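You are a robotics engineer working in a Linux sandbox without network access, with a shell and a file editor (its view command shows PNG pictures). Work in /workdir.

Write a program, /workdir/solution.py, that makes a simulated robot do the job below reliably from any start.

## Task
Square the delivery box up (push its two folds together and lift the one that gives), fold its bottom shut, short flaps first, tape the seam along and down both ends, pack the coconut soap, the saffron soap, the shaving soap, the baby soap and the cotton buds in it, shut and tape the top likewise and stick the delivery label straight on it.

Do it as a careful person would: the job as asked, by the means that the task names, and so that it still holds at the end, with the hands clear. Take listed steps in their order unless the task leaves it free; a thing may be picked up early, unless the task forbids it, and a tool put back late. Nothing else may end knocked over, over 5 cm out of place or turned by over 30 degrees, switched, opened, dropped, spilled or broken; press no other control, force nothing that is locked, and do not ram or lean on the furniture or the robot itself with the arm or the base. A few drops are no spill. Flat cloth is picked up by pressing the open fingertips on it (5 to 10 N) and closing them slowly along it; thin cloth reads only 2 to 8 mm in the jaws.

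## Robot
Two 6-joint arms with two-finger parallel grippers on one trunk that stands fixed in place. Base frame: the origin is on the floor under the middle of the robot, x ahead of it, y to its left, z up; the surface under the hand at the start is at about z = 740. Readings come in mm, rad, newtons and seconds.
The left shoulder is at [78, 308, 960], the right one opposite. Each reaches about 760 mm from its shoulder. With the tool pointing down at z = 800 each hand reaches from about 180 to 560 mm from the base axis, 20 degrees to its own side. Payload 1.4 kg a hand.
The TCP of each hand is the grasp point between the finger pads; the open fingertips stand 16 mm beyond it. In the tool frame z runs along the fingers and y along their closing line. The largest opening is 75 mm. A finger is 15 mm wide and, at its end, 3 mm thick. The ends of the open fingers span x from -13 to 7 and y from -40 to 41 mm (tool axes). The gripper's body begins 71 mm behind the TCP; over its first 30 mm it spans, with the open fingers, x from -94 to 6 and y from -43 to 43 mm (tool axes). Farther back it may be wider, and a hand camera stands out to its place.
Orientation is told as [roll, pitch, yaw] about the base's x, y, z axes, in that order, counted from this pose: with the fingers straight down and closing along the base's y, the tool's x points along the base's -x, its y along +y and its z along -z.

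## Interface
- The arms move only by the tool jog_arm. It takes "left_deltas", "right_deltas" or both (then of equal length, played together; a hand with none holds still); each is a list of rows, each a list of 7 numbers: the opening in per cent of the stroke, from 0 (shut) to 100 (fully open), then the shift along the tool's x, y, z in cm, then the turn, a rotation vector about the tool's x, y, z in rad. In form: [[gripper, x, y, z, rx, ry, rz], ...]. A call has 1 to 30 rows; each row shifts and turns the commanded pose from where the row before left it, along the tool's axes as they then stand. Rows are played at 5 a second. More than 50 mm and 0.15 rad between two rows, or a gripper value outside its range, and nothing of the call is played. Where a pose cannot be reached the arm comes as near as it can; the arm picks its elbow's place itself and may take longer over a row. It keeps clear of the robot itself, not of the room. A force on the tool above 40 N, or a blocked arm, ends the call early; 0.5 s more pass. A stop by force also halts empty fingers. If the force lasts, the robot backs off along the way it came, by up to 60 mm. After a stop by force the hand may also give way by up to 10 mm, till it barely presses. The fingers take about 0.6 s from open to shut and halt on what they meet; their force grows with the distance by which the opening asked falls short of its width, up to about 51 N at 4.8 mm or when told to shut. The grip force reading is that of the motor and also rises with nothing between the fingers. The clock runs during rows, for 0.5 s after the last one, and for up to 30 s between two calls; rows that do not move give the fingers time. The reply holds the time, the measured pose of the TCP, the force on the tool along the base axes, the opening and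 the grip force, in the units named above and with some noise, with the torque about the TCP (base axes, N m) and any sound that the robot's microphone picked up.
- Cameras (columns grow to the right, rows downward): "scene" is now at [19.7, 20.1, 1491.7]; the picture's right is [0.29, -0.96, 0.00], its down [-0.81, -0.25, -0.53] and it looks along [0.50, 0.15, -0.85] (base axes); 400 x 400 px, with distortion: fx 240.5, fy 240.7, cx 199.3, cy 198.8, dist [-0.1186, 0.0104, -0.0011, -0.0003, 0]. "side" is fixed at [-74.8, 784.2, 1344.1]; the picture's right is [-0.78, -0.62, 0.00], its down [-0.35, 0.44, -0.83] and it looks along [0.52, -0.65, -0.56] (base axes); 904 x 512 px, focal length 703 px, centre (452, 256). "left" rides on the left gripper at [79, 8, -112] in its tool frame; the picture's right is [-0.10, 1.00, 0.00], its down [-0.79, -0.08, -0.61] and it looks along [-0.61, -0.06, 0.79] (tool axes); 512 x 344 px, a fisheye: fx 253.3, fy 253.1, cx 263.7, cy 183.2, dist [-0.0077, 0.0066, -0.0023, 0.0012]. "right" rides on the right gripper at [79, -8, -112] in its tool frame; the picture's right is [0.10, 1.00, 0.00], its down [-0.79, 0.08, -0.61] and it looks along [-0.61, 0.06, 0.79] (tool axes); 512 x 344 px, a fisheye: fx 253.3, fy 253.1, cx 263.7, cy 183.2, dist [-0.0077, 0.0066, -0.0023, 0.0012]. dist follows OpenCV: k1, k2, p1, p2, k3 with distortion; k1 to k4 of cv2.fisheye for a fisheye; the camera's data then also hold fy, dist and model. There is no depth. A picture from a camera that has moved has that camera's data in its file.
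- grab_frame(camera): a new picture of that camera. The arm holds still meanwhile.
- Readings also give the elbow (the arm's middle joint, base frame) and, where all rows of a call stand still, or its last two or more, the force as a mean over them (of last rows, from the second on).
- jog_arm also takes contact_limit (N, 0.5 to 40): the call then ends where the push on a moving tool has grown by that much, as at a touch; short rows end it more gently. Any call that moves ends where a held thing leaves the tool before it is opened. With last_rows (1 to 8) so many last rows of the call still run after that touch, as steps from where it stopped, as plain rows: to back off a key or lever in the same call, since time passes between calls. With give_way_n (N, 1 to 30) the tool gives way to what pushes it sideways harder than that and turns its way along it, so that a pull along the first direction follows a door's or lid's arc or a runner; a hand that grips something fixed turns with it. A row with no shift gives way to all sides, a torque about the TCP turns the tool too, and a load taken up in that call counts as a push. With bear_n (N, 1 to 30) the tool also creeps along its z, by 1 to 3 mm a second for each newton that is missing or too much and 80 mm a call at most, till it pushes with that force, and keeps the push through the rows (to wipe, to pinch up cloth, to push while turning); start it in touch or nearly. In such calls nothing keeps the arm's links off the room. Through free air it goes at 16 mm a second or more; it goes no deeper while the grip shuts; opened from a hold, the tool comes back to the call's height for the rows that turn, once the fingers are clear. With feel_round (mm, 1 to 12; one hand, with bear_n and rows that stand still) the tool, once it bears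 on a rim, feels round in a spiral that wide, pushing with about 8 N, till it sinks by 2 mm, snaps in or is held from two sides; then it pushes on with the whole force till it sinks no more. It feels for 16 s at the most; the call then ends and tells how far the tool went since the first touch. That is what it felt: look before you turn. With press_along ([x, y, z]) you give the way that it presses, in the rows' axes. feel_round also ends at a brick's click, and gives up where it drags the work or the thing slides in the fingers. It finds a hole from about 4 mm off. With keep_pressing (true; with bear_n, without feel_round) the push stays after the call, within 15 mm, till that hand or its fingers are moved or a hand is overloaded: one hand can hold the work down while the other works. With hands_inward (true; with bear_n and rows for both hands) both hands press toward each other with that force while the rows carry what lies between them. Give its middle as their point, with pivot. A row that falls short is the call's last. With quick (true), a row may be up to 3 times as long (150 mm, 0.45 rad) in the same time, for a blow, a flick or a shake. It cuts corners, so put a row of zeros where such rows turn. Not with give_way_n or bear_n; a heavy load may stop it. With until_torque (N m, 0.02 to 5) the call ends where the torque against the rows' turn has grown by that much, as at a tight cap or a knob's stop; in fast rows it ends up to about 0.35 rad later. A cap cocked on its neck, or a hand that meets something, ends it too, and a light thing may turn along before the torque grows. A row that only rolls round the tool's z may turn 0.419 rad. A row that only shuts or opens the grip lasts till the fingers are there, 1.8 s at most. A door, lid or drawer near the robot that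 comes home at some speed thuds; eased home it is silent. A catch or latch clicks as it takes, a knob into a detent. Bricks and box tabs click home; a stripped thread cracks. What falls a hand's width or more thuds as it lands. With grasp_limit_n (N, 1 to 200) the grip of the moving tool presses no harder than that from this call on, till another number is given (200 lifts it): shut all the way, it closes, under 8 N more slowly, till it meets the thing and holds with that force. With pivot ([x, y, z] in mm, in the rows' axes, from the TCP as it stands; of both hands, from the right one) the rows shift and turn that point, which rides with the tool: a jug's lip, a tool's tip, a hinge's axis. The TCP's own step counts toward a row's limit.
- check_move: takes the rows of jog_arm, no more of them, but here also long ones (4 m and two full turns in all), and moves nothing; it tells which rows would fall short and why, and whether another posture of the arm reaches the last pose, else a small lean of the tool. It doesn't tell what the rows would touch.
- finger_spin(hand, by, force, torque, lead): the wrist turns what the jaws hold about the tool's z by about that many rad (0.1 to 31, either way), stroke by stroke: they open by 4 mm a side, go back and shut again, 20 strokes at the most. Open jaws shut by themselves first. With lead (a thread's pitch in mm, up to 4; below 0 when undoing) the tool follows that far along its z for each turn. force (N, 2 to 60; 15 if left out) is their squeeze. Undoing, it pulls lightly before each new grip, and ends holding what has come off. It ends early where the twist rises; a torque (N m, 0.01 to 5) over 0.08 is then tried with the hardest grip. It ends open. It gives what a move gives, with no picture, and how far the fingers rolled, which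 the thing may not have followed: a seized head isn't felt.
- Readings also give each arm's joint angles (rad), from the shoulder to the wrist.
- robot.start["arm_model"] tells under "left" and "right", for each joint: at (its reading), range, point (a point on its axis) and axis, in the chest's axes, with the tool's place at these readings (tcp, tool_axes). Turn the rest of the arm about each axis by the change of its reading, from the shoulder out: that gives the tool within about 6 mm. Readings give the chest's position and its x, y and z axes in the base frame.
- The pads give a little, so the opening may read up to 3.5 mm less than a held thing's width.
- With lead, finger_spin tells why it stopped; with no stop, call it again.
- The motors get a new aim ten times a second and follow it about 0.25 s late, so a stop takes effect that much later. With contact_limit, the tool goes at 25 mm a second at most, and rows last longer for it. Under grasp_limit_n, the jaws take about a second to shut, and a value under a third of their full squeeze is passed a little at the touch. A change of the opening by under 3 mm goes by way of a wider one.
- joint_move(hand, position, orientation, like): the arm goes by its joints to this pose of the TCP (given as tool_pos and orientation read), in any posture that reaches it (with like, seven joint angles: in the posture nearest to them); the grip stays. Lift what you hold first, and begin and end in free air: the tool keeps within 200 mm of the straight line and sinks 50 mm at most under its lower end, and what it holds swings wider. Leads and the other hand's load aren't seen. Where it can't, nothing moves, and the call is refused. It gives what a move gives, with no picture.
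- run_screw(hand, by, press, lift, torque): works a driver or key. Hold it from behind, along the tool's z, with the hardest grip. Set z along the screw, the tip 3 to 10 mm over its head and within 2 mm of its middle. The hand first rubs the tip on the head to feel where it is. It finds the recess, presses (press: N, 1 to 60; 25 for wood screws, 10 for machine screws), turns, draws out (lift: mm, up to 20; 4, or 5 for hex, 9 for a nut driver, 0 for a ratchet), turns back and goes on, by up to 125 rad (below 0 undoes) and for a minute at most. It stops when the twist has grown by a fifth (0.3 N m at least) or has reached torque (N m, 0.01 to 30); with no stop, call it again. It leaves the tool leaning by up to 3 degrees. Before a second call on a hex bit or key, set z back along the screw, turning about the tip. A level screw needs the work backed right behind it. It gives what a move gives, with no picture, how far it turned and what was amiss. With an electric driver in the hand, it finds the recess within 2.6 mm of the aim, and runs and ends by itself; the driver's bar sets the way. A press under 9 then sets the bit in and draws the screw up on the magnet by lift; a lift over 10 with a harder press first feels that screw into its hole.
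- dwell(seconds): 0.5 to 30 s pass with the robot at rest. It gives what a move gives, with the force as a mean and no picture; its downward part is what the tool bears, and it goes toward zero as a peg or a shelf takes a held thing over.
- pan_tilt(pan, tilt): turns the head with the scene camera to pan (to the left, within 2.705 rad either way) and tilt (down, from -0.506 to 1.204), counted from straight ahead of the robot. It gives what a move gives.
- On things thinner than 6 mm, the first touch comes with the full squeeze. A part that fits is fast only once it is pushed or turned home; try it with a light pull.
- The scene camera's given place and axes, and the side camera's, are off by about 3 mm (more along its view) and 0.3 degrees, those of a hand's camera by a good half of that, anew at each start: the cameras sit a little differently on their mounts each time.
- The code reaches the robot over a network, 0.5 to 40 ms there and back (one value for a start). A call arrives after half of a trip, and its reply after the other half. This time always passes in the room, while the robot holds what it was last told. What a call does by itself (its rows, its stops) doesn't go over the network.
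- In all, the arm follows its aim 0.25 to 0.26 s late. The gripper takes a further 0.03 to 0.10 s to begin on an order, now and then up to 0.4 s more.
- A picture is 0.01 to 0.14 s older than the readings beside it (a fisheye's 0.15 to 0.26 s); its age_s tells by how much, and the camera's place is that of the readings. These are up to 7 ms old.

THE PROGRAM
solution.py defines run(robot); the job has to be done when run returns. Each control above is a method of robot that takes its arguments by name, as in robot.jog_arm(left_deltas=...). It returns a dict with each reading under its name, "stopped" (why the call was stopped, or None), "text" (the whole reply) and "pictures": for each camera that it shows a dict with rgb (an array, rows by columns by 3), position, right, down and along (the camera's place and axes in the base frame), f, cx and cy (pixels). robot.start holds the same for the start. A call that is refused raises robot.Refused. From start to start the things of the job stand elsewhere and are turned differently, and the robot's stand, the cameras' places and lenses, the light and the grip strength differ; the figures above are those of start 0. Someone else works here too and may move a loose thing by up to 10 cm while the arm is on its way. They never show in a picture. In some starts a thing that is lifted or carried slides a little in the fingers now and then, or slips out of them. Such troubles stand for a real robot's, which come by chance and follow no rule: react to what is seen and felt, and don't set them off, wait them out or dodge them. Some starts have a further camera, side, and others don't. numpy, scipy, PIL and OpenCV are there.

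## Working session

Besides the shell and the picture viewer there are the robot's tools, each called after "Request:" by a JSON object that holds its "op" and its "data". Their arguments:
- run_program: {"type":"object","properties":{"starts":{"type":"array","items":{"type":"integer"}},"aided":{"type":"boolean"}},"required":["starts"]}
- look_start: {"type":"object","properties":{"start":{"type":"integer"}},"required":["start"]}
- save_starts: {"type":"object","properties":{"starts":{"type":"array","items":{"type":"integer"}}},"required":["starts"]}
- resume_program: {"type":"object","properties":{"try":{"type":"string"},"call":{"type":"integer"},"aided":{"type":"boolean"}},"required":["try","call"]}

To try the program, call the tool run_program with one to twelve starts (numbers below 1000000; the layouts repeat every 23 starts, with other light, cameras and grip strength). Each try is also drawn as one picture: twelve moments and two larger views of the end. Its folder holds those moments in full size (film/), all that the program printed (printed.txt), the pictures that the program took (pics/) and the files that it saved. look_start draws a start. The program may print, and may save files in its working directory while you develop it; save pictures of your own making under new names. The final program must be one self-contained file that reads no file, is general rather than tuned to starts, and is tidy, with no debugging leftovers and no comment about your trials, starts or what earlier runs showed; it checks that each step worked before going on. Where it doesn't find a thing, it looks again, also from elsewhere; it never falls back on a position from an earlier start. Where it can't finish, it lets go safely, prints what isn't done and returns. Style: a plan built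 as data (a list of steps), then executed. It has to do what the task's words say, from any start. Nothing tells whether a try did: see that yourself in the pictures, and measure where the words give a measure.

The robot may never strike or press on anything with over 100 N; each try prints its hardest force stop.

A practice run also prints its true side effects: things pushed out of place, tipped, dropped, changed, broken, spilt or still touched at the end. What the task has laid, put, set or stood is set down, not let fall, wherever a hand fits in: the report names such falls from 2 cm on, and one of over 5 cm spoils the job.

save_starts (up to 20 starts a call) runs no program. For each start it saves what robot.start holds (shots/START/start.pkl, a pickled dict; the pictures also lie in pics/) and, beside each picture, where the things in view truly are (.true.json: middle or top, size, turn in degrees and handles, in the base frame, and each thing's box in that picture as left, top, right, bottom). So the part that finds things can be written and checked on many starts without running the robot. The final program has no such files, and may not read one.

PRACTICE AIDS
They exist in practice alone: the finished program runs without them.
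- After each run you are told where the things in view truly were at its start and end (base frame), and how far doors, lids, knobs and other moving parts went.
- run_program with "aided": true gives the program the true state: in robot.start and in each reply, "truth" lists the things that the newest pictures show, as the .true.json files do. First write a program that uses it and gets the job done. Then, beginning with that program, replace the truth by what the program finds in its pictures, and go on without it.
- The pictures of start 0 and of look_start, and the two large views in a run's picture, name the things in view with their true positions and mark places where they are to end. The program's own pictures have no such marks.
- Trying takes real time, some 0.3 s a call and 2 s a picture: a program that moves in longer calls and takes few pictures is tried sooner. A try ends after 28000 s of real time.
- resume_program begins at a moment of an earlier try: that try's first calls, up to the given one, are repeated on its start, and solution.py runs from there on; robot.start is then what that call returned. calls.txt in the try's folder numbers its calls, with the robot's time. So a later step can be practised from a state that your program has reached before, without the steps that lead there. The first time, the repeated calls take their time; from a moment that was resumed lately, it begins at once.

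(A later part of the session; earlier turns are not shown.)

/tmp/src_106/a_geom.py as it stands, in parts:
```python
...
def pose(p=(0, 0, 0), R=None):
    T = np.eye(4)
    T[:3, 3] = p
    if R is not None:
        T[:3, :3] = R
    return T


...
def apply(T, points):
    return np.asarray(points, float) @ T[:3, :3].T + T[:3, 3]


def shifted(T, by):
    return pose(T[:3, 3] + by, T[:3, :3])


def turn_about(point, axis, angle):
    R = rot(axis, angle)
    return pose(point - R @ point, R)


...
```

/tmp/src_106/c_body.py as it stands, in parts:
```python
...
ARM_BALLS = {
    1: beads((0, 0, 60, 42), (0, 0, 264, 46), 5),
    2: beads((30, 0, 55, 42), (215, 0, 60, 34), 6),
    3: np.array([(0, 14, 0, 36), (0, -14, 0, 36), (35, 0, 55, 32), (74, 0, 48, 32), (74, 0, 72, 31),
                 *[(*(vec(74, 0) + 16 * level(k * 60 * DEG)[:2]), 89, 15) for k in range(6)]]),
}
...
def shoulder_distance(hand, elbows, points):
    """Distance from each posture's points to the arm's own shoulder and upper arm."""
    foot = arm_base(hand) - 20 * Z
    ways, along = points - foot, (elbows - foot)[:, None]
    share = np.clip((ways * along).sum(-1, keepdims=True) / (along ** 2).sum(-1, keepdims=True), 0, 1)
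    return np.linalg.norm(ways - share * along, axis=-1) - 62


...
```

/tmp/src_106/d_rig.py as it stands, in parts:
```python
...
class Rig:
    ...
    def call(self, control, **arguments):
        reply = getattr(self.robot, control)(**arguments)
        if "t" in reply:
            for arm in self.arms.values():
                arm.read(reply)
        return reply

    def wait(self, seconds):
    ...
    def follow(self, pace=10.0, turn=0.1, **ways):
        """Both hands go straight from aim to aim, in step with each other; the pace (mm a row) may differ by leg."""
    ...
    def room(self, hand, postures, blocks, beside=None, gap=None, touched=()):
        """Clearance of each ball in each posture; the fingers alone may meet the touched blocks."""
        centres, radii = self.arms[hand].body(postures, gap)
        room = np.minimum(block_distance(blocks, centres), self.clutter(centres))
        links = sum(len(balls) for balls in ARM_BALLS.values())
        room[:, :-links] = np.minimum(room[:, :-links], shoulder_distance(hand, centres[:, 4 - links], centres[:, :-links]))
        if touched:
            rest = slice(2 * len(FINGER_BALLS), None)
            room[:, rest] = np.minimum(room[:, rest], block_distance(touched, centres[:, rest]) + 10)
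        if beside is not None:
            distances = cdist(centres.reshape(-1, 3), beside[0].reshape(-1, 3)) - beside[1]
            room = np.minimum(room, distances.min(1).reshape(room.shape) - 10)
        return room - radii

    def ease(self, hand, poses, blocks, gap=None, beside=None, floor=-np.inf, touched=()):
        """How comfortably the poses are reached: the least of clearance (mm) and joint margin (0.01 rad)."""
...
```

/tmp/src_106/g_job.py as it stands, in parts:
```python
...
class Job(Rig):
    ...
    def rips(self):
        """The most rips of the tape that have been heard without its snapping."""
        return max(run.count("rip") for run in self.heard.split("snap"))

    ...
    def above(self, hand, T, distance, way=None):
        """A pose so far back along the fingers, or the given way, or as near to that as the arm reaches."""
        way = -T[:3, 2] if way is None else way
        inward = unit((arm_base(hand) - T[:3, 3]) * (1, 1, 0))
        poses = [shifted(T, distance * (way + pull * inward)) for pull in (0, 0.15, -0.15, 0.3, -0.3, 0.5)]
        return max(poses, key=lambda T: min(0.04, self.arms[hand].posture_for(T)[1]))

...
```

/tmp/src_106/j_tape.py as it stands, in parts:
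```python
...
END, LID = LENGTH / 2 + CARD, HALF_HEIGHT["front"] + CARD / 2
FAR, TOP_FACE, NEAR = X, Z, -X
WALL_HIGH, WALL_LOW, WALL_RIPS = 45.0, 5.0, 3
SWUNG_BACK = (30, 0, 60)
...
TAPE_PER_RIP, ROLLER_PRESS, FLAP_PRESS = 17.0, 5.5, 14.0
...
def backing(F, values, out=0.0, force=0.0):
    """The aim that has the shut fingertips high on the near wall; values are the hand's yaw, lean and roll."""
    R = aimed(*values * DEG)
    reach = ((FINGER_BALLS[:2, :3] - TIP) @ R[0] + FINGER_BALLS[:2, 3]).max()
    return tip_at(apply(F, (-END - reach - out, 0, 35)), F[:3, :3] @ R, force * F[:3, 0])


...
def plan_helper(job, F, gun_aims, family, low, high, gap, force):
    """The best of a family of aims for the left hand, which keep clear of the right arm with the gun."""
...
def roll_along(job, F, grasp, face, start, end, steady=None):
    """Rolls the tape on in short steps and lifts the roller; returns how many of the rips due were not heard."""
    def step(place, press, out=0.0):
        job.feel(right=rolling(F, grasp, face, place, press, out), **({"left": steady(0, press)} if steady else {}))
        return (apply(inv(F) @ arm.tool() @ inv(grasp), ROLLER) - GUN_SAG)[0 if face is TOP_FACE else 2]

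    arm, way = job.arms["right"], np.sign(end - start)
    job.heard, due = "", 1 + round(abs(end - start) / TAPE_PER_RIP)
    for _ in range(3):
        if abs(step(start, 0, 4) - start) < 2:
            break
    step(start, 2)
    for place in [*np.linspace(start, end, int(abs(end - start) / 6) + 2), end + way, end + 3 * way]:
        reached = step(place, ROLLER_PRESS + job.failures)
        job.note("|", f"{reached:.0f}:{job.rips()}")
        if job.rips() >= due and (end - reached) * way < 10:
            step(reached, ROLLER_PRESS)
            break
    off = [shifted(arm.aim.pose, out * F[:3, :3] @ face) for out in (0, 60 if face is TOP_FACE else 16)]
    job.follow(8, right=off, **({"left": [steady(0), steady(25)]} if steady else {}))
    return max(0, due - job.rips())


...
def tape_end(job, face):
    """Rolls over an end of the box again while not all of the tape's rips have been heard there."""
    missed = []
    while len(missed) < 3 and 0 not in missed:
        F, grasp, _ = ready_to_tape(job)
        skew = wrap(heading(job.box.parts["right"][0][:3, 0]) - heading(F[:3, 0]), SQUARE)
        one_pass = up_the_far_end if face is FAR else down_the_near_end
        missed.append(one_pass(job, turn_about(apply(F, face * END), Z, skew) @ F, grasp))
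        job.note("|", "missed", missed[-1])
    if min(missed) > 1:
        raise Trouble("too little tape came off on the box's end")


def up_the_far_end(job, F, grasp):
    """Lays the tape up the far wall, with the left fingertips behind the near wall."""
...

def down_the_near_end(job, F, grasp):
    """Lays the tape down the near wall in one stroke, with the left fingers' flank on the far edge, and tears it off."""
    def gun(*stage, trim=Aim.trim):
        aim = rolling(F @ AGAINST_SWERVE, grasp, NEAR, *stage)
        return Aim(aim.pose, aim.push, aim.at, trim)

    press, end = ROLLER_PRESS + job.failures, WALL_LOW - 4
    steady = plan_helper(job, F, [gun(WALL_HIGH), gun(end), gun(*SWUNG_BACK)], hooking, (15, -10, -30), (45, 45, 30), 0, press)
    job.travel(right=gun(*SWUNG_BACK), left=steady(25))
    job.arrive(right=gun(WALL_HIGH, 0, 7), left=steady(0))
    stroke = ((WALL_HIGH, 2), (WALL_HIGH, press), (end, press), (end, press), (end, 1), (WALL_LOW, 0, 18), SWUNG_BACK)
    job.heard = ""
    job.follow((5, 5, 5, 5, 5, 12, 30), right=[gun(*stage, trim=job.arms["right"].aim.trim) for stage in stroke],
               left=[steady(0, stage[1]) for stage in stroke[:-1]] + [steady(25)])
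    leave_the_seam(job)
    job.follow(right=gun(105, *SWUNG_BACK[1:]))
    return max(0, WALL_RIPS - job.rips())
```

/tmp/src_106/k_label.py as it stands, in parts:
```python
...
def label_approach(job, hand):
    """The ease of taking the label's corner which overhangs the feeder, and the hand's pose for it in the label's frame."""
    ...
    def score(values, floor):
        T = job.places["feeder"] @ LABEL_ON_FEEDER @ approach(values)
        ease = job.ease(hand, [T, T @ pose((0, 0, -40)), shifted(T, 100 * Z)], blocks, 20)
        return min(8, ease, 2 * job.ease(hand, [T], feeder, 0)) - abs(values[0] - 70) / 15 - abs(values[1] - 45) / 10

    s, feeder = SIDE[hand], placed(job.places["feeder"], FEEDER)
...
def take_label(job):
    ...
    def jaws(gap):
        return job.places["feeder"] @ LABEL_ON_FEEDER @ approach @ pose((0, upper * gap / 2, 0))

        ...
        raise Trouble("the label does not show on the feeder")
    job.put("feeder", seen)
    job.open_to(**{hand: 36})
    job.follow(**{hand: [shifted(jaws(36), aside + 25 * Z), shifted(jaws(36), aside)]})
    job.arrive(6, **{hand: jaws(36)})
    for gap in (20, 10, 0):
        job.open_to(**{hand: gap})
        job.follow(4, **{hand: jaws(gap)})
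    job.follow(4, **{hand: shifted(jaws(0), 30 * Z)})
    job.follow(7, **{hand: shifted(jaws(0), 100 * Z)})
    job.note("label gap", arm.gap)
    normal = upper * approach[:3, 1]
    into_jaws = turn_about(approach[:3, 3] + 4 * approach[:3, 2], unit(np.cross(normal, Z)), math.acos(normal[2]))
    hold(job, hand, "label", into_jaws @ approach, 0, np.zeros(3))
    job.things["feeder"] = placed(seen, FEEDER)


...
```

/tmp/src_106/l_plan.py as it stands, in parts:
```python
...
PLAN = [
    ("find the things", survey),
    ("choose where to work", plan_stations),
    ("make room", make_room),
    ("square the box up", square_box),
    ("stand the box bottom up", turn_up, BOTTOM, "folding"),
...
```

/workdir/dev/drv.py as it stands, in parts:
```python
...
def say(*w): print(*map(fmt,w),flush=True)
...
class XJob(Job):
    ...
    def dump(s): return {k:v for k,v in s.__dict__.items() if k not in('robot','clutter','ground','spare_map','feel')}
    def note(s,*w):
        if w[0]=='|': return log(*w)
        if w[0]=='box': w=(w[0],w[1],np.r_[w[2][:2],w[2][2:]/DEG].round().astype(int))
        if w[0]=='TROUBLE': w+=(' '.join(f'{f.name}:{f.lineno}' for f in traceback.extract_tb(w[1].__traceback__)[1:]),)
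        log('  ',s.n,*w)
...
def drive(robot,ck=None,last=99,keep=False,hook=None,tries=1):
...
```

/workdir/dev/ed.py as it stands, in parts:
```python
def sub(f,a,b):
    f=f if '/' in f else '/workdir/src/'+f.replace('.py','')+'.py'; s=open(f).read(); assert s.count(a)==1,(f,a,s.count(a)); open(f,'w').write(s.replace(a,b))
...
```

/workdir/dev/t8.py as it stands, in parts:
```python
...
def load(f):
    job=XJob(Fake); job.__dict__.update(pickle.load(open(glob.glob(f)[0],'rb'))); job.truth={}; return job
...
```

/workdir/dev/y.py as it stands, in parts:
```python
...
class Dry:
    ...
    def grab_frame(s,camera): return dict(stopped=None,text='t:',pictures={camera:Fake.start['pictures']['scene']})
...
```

View /workdir/view/a.jpg

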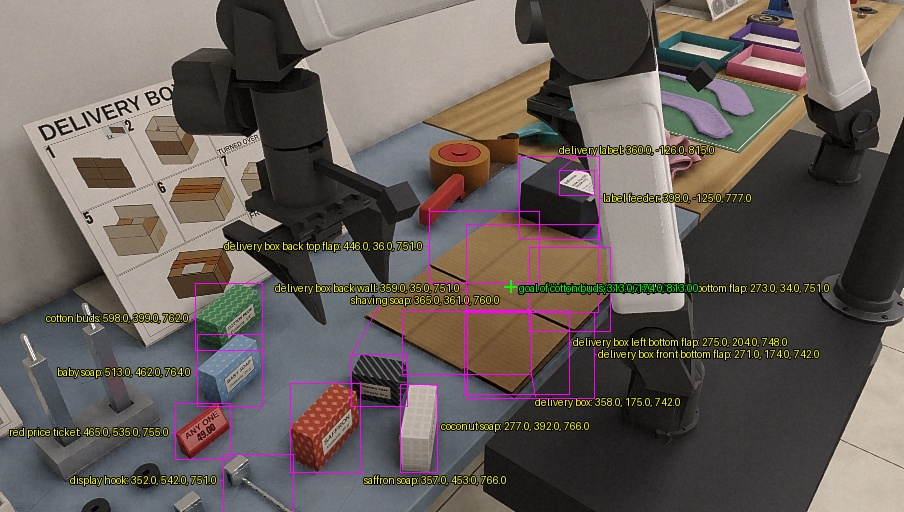

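```bash
cd /workdir && cat > /tmp/e.py <<'E'
from ed import *
f='src/d_rig.py'
sub(f,'''        links = sum(len(balls) for balls in ARM_BALLS.values())
        room[:, :-links] = np.minimum(room[:, :-links], shoulder_distance(hand, centres[:, 4 - links], centres[:, :-links]))
''','''        links, own = sum(len(balls) for balls in ARM_BALLS.values()), apply(inv(self.arms[hand].stand), centres)
        room[:, :-links] = np.minimum(room[:, :-links], shoulder_distance(hand, own[:, 4 - links], own[:, :-links]))
''')
f='src/j_tape.py'
sub(f,'45.0, 5.0, 3','38.0, -2.0, 3')
sub(f,'(-END - reach - out, 0, 35)','(-END - reach - out, 0, WALL_HIGH)')
sub(f,'''    arm, way = job.arms["right"], np.sign(end - start)
    job.heard, due = "", 1 + round(abs(end - start) / TAPE_PER_RIP)
    for _ in range(3):
        if abs(step(start, 0, 4) - start) < 2:
            break
    step(start, 2)
    for place in [*np.linspace(start, end, int(abs(end - start) / 6) + 2), end + way, end + 3 * way]:
        reached = step(place, ROLLER_PRESS + job.failures)
        job.note("|", f"{reached:.0f}:{job.rips()}")
        if job.rips() >= due and (end - reached) * way < 10:
            step(reached, ROLLER_PRESS)
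            break
''','''    def roll_from(first):
        for _ in range(3):
            if abs(step(first, 0, 4) - first) < 2:
                break
        step(first, 2)
        for place in [*np.linspace(first, end - 3 * way, int(abs(end - first) / 6) + 1), end, end + 3 * way]:
            reached = step(place, ROLLER_PRESS + job.failures)
            job.note("|", f"{reached:.0f}:{job.rips()}")
            if job.rips() >= due and (end - reached) * way < 10:
                return True

    arm, way = job.arms["right"], np.sign(end - start)
    job.heard, due = "", 1 + round(abs(end - start) / TAPE_PER_RIP)
    # The light box may ride up with the roller; it settles when the roller is set down anew.
    any(roll_from(first) for first in ([start, end - 6] if face is FAR else [start]))
''')
sub(f,'''        one_pass = up_the_far_end if face is FAR else down_the_near_end
        missed.append(one_pass(job, turn_about(apply(F, face * END), Z, skew) @ F, grasp))
''','''        F = turn_about(apply(F, face * END), Z, skew) @ F
        # One rip short, the roller began too low; two short, it caught on the wall's top edge.
        top = WALL_HIGH - 2 + 4 * missed.count(1) - 3 * missed.count(2)
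        missed.append(up_the_far_end(job, F, grasp) if face is FAR else down_the_near_end(job, F, grasp, top))
''')
sub(f,'def down_the_near_end(job, F, grasp):','def down_the_near_end(job, F, grasp, top):')
sub(f,'''    press, end = ROLLER_PRESS + job.failures, WALL_LOW - 4
    steady = plan_helper(job, F, [gun(WALL_HIGH), gun(end), gun(*SWUNG_BACK)]''','''    press = ROLLER_PRESS + job.failures
    steady = plan_helper(job, F, [gun(top), gun(WALL_LOW), gun(*SWUNG_BACK)]''')
sub(f,'gun(WALL_HIGH, 0, 7)','gun(top, 0, 7)')
sub(f,'((WALL_HIGH, 2), (WALL_HIGH, press), (end, press), (end, press), (end, 1), (WALL_LOW, 0, 18), SWUNG_BACK)','((top, 2), (top, press), (WALL_LOW, press), (WALL_LOW, press), (WALL_LOW, 1), (WALL_LOW + 6, 0, 18), SWUNG_BACK)')
f='src/k_label.py'
sub(f,'''        ease = job.ease(hand, [T, T @ pose((0, 0, -40)), shifted(T, 100 * Z)], blocks, 20)
        return min(8, ease, 2 * job.ease(hand, [T], feeder, 0)) - abs(values[0] - 70) / 15 - abs(values[1] - 45) / 10
''','''        ease = job.ease(hand, [T, T @ pose((0, 0, -40)), job.above(hand, T, 80), shifted(T, 100 * Z)], blocks, 20)
        return min(8, ease / 2, 2 * job.ease(hand, [T], feeder, 0)) - abs(values[0] - 70) / 15 - abs(values[1] - 45) / 10
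''')
sub(f,'''    job.follow(4, **{hand: shifted(jaws(0), 30 * Z)})
    job.follow(7, **{hand: shifted(jaws(0), 100 * Z)})
''','''    for pace, rise in ((4, 30), (4, 45), (7, 100)):
        # The robot may take the thin label for lost as it comes off its backing; the cameras settle that.
        with contextlib.suppress(Stopped):
            job.follow(pace, **{hand: shifted(jaws(0), rise * Z)})
''')
f='dev/drv.py'
sub(f,'''        return r
    def look''','''        if 'leant' in r['text'] and s.__dict__.get('leant',-9)<s.n-5:
            s.leant=s.n; P={}
            for c in ('scene','side'):
                try: P[c]=s.robot.grab_frame(camera=c); s.n+=1
                except Exception: pass
            pickle.dump((P,s.dump()),open(f'leant{s.n}.pkl','wb'))
        return r
    def look''')
E
dev/py /tmp/e.py; cat > /tmp/v.py <<'E'
from t8 import *
for D in sys.argv[1:]:
    job=load(f'/workdir/runs/{D}/ck2.pkl'); o=[]; job.note=lambda *a:o.extend(a[1:])
    label_approach(job,'right'); label_approach(job,'left'); say(D,job.places['feeder'],*o)
E
(dev/py /tmp/v.py 106_start{31,32,33,34,35,30,37,38,41,42,43} > /tmp/o1 &) ; dev/py /tmp/v.py 092_start{5,2,3,4,6,13,16} 086_start{21,22}; sleep 8; cat /tmp/o1
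```

```text
092_start5 <224 -145 1> right -5.2 [110 43 0.91] left 0.52 [92 45 0.82]
092_start2 <267 -279 0> right 7.1 [80 43 0.42] left 7.6 [70 41 1.0]
092_start3 <387 -186 15> right 8.0 [70 45 1.0] left 8.0 [70 45 1.0]
092_start4 <312 -132 -1> right 7.6 [68 42 1.0] left 7.7 [68 43 1.0]
092_start6 <542 -214 -6> right 8.0 [70 45 1.0] left 7.5 [64 46 -1.0]
092_start13 <507 -238 -26> right 8.0 [70 45 1.0] left 6.1 [48 49 0.75]
092_start16 <477 -254 10> right 8.0 [70 45 1.0] left 8.0 [70 45 1.0]
086_start21 <337 -178 -11> right 7.5 [70 40 0.96] left 8.0 [70 45 1.0]
086_start22 <385 -212 1> right 8.0 [70 45 1.0] left 8.0 [70 45 1.0]
106_start31 <364 -335 -0> right 8.0 [70 45 1.0] left 8.0 [70 45 1.0]
106_start32 <314 -307 -24> right 5.1 [90 36 1.0] left 8.0 [70 45 1.0]
106_start33 <309 -257 -11> right 7.3 [77 43 0.95] left 7.6 [76 44 0.91]
106_start34 <314 -283 0> right 7.6 [70 41 1.0] left 7.7 [70 42 0.99]
106_start35 <314 -183 -0> right 6.9 [79 43 0.31] left 7.7 [70 42 0.99]
106_start30 <306 -325 18> right 7.6 [67 45 1.0] left 7.5 [70 41 1.0]
106_start37 <385 -231 17> right 8.0 [70 45 1.0] left 8.0 [70 45 1.0]
106_start38 <409 -137 -0> right 4.3 [90 28 0.59] left 8.0 [70 45 1.0]
106_start41 <405 -198 -5> right 8.0 [70 45 1.0] left 8.0 [70 45 1.0]
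106_start42 <439 -174 -13> right 2.4 [106 28 0.39] left 8.0 [70 45 1.0]
106_start43 <463 -307 12> right 7.6 [65 44 0.77] left 7.5 [69 49 0.68]
```

```bash
cd /workdir; (dev/py dev/dry.py "[5]" > /tmp/dryA.txt 2>&1 &) ; dev/py dev/dry.py "[2]"; sleep 15; cat /tmp/dryA.txt; cat > solution.py <<'E'
import sys; sys.path.insert(0,'/workdir/dev')
sys.modules.pop('drv',None)
from drv import *
PLAN[11:11]=[PLAN[10]]
def run(robot): drive(robot,keep=True,tries=2,last=11)
E
```

```text
2 ok calls 558 pics 153 t 1143 cpu 89 {'heave': 10}
5 ok calls 598 pics 156 t 1161 cpu 77 {'heave': 47}
```

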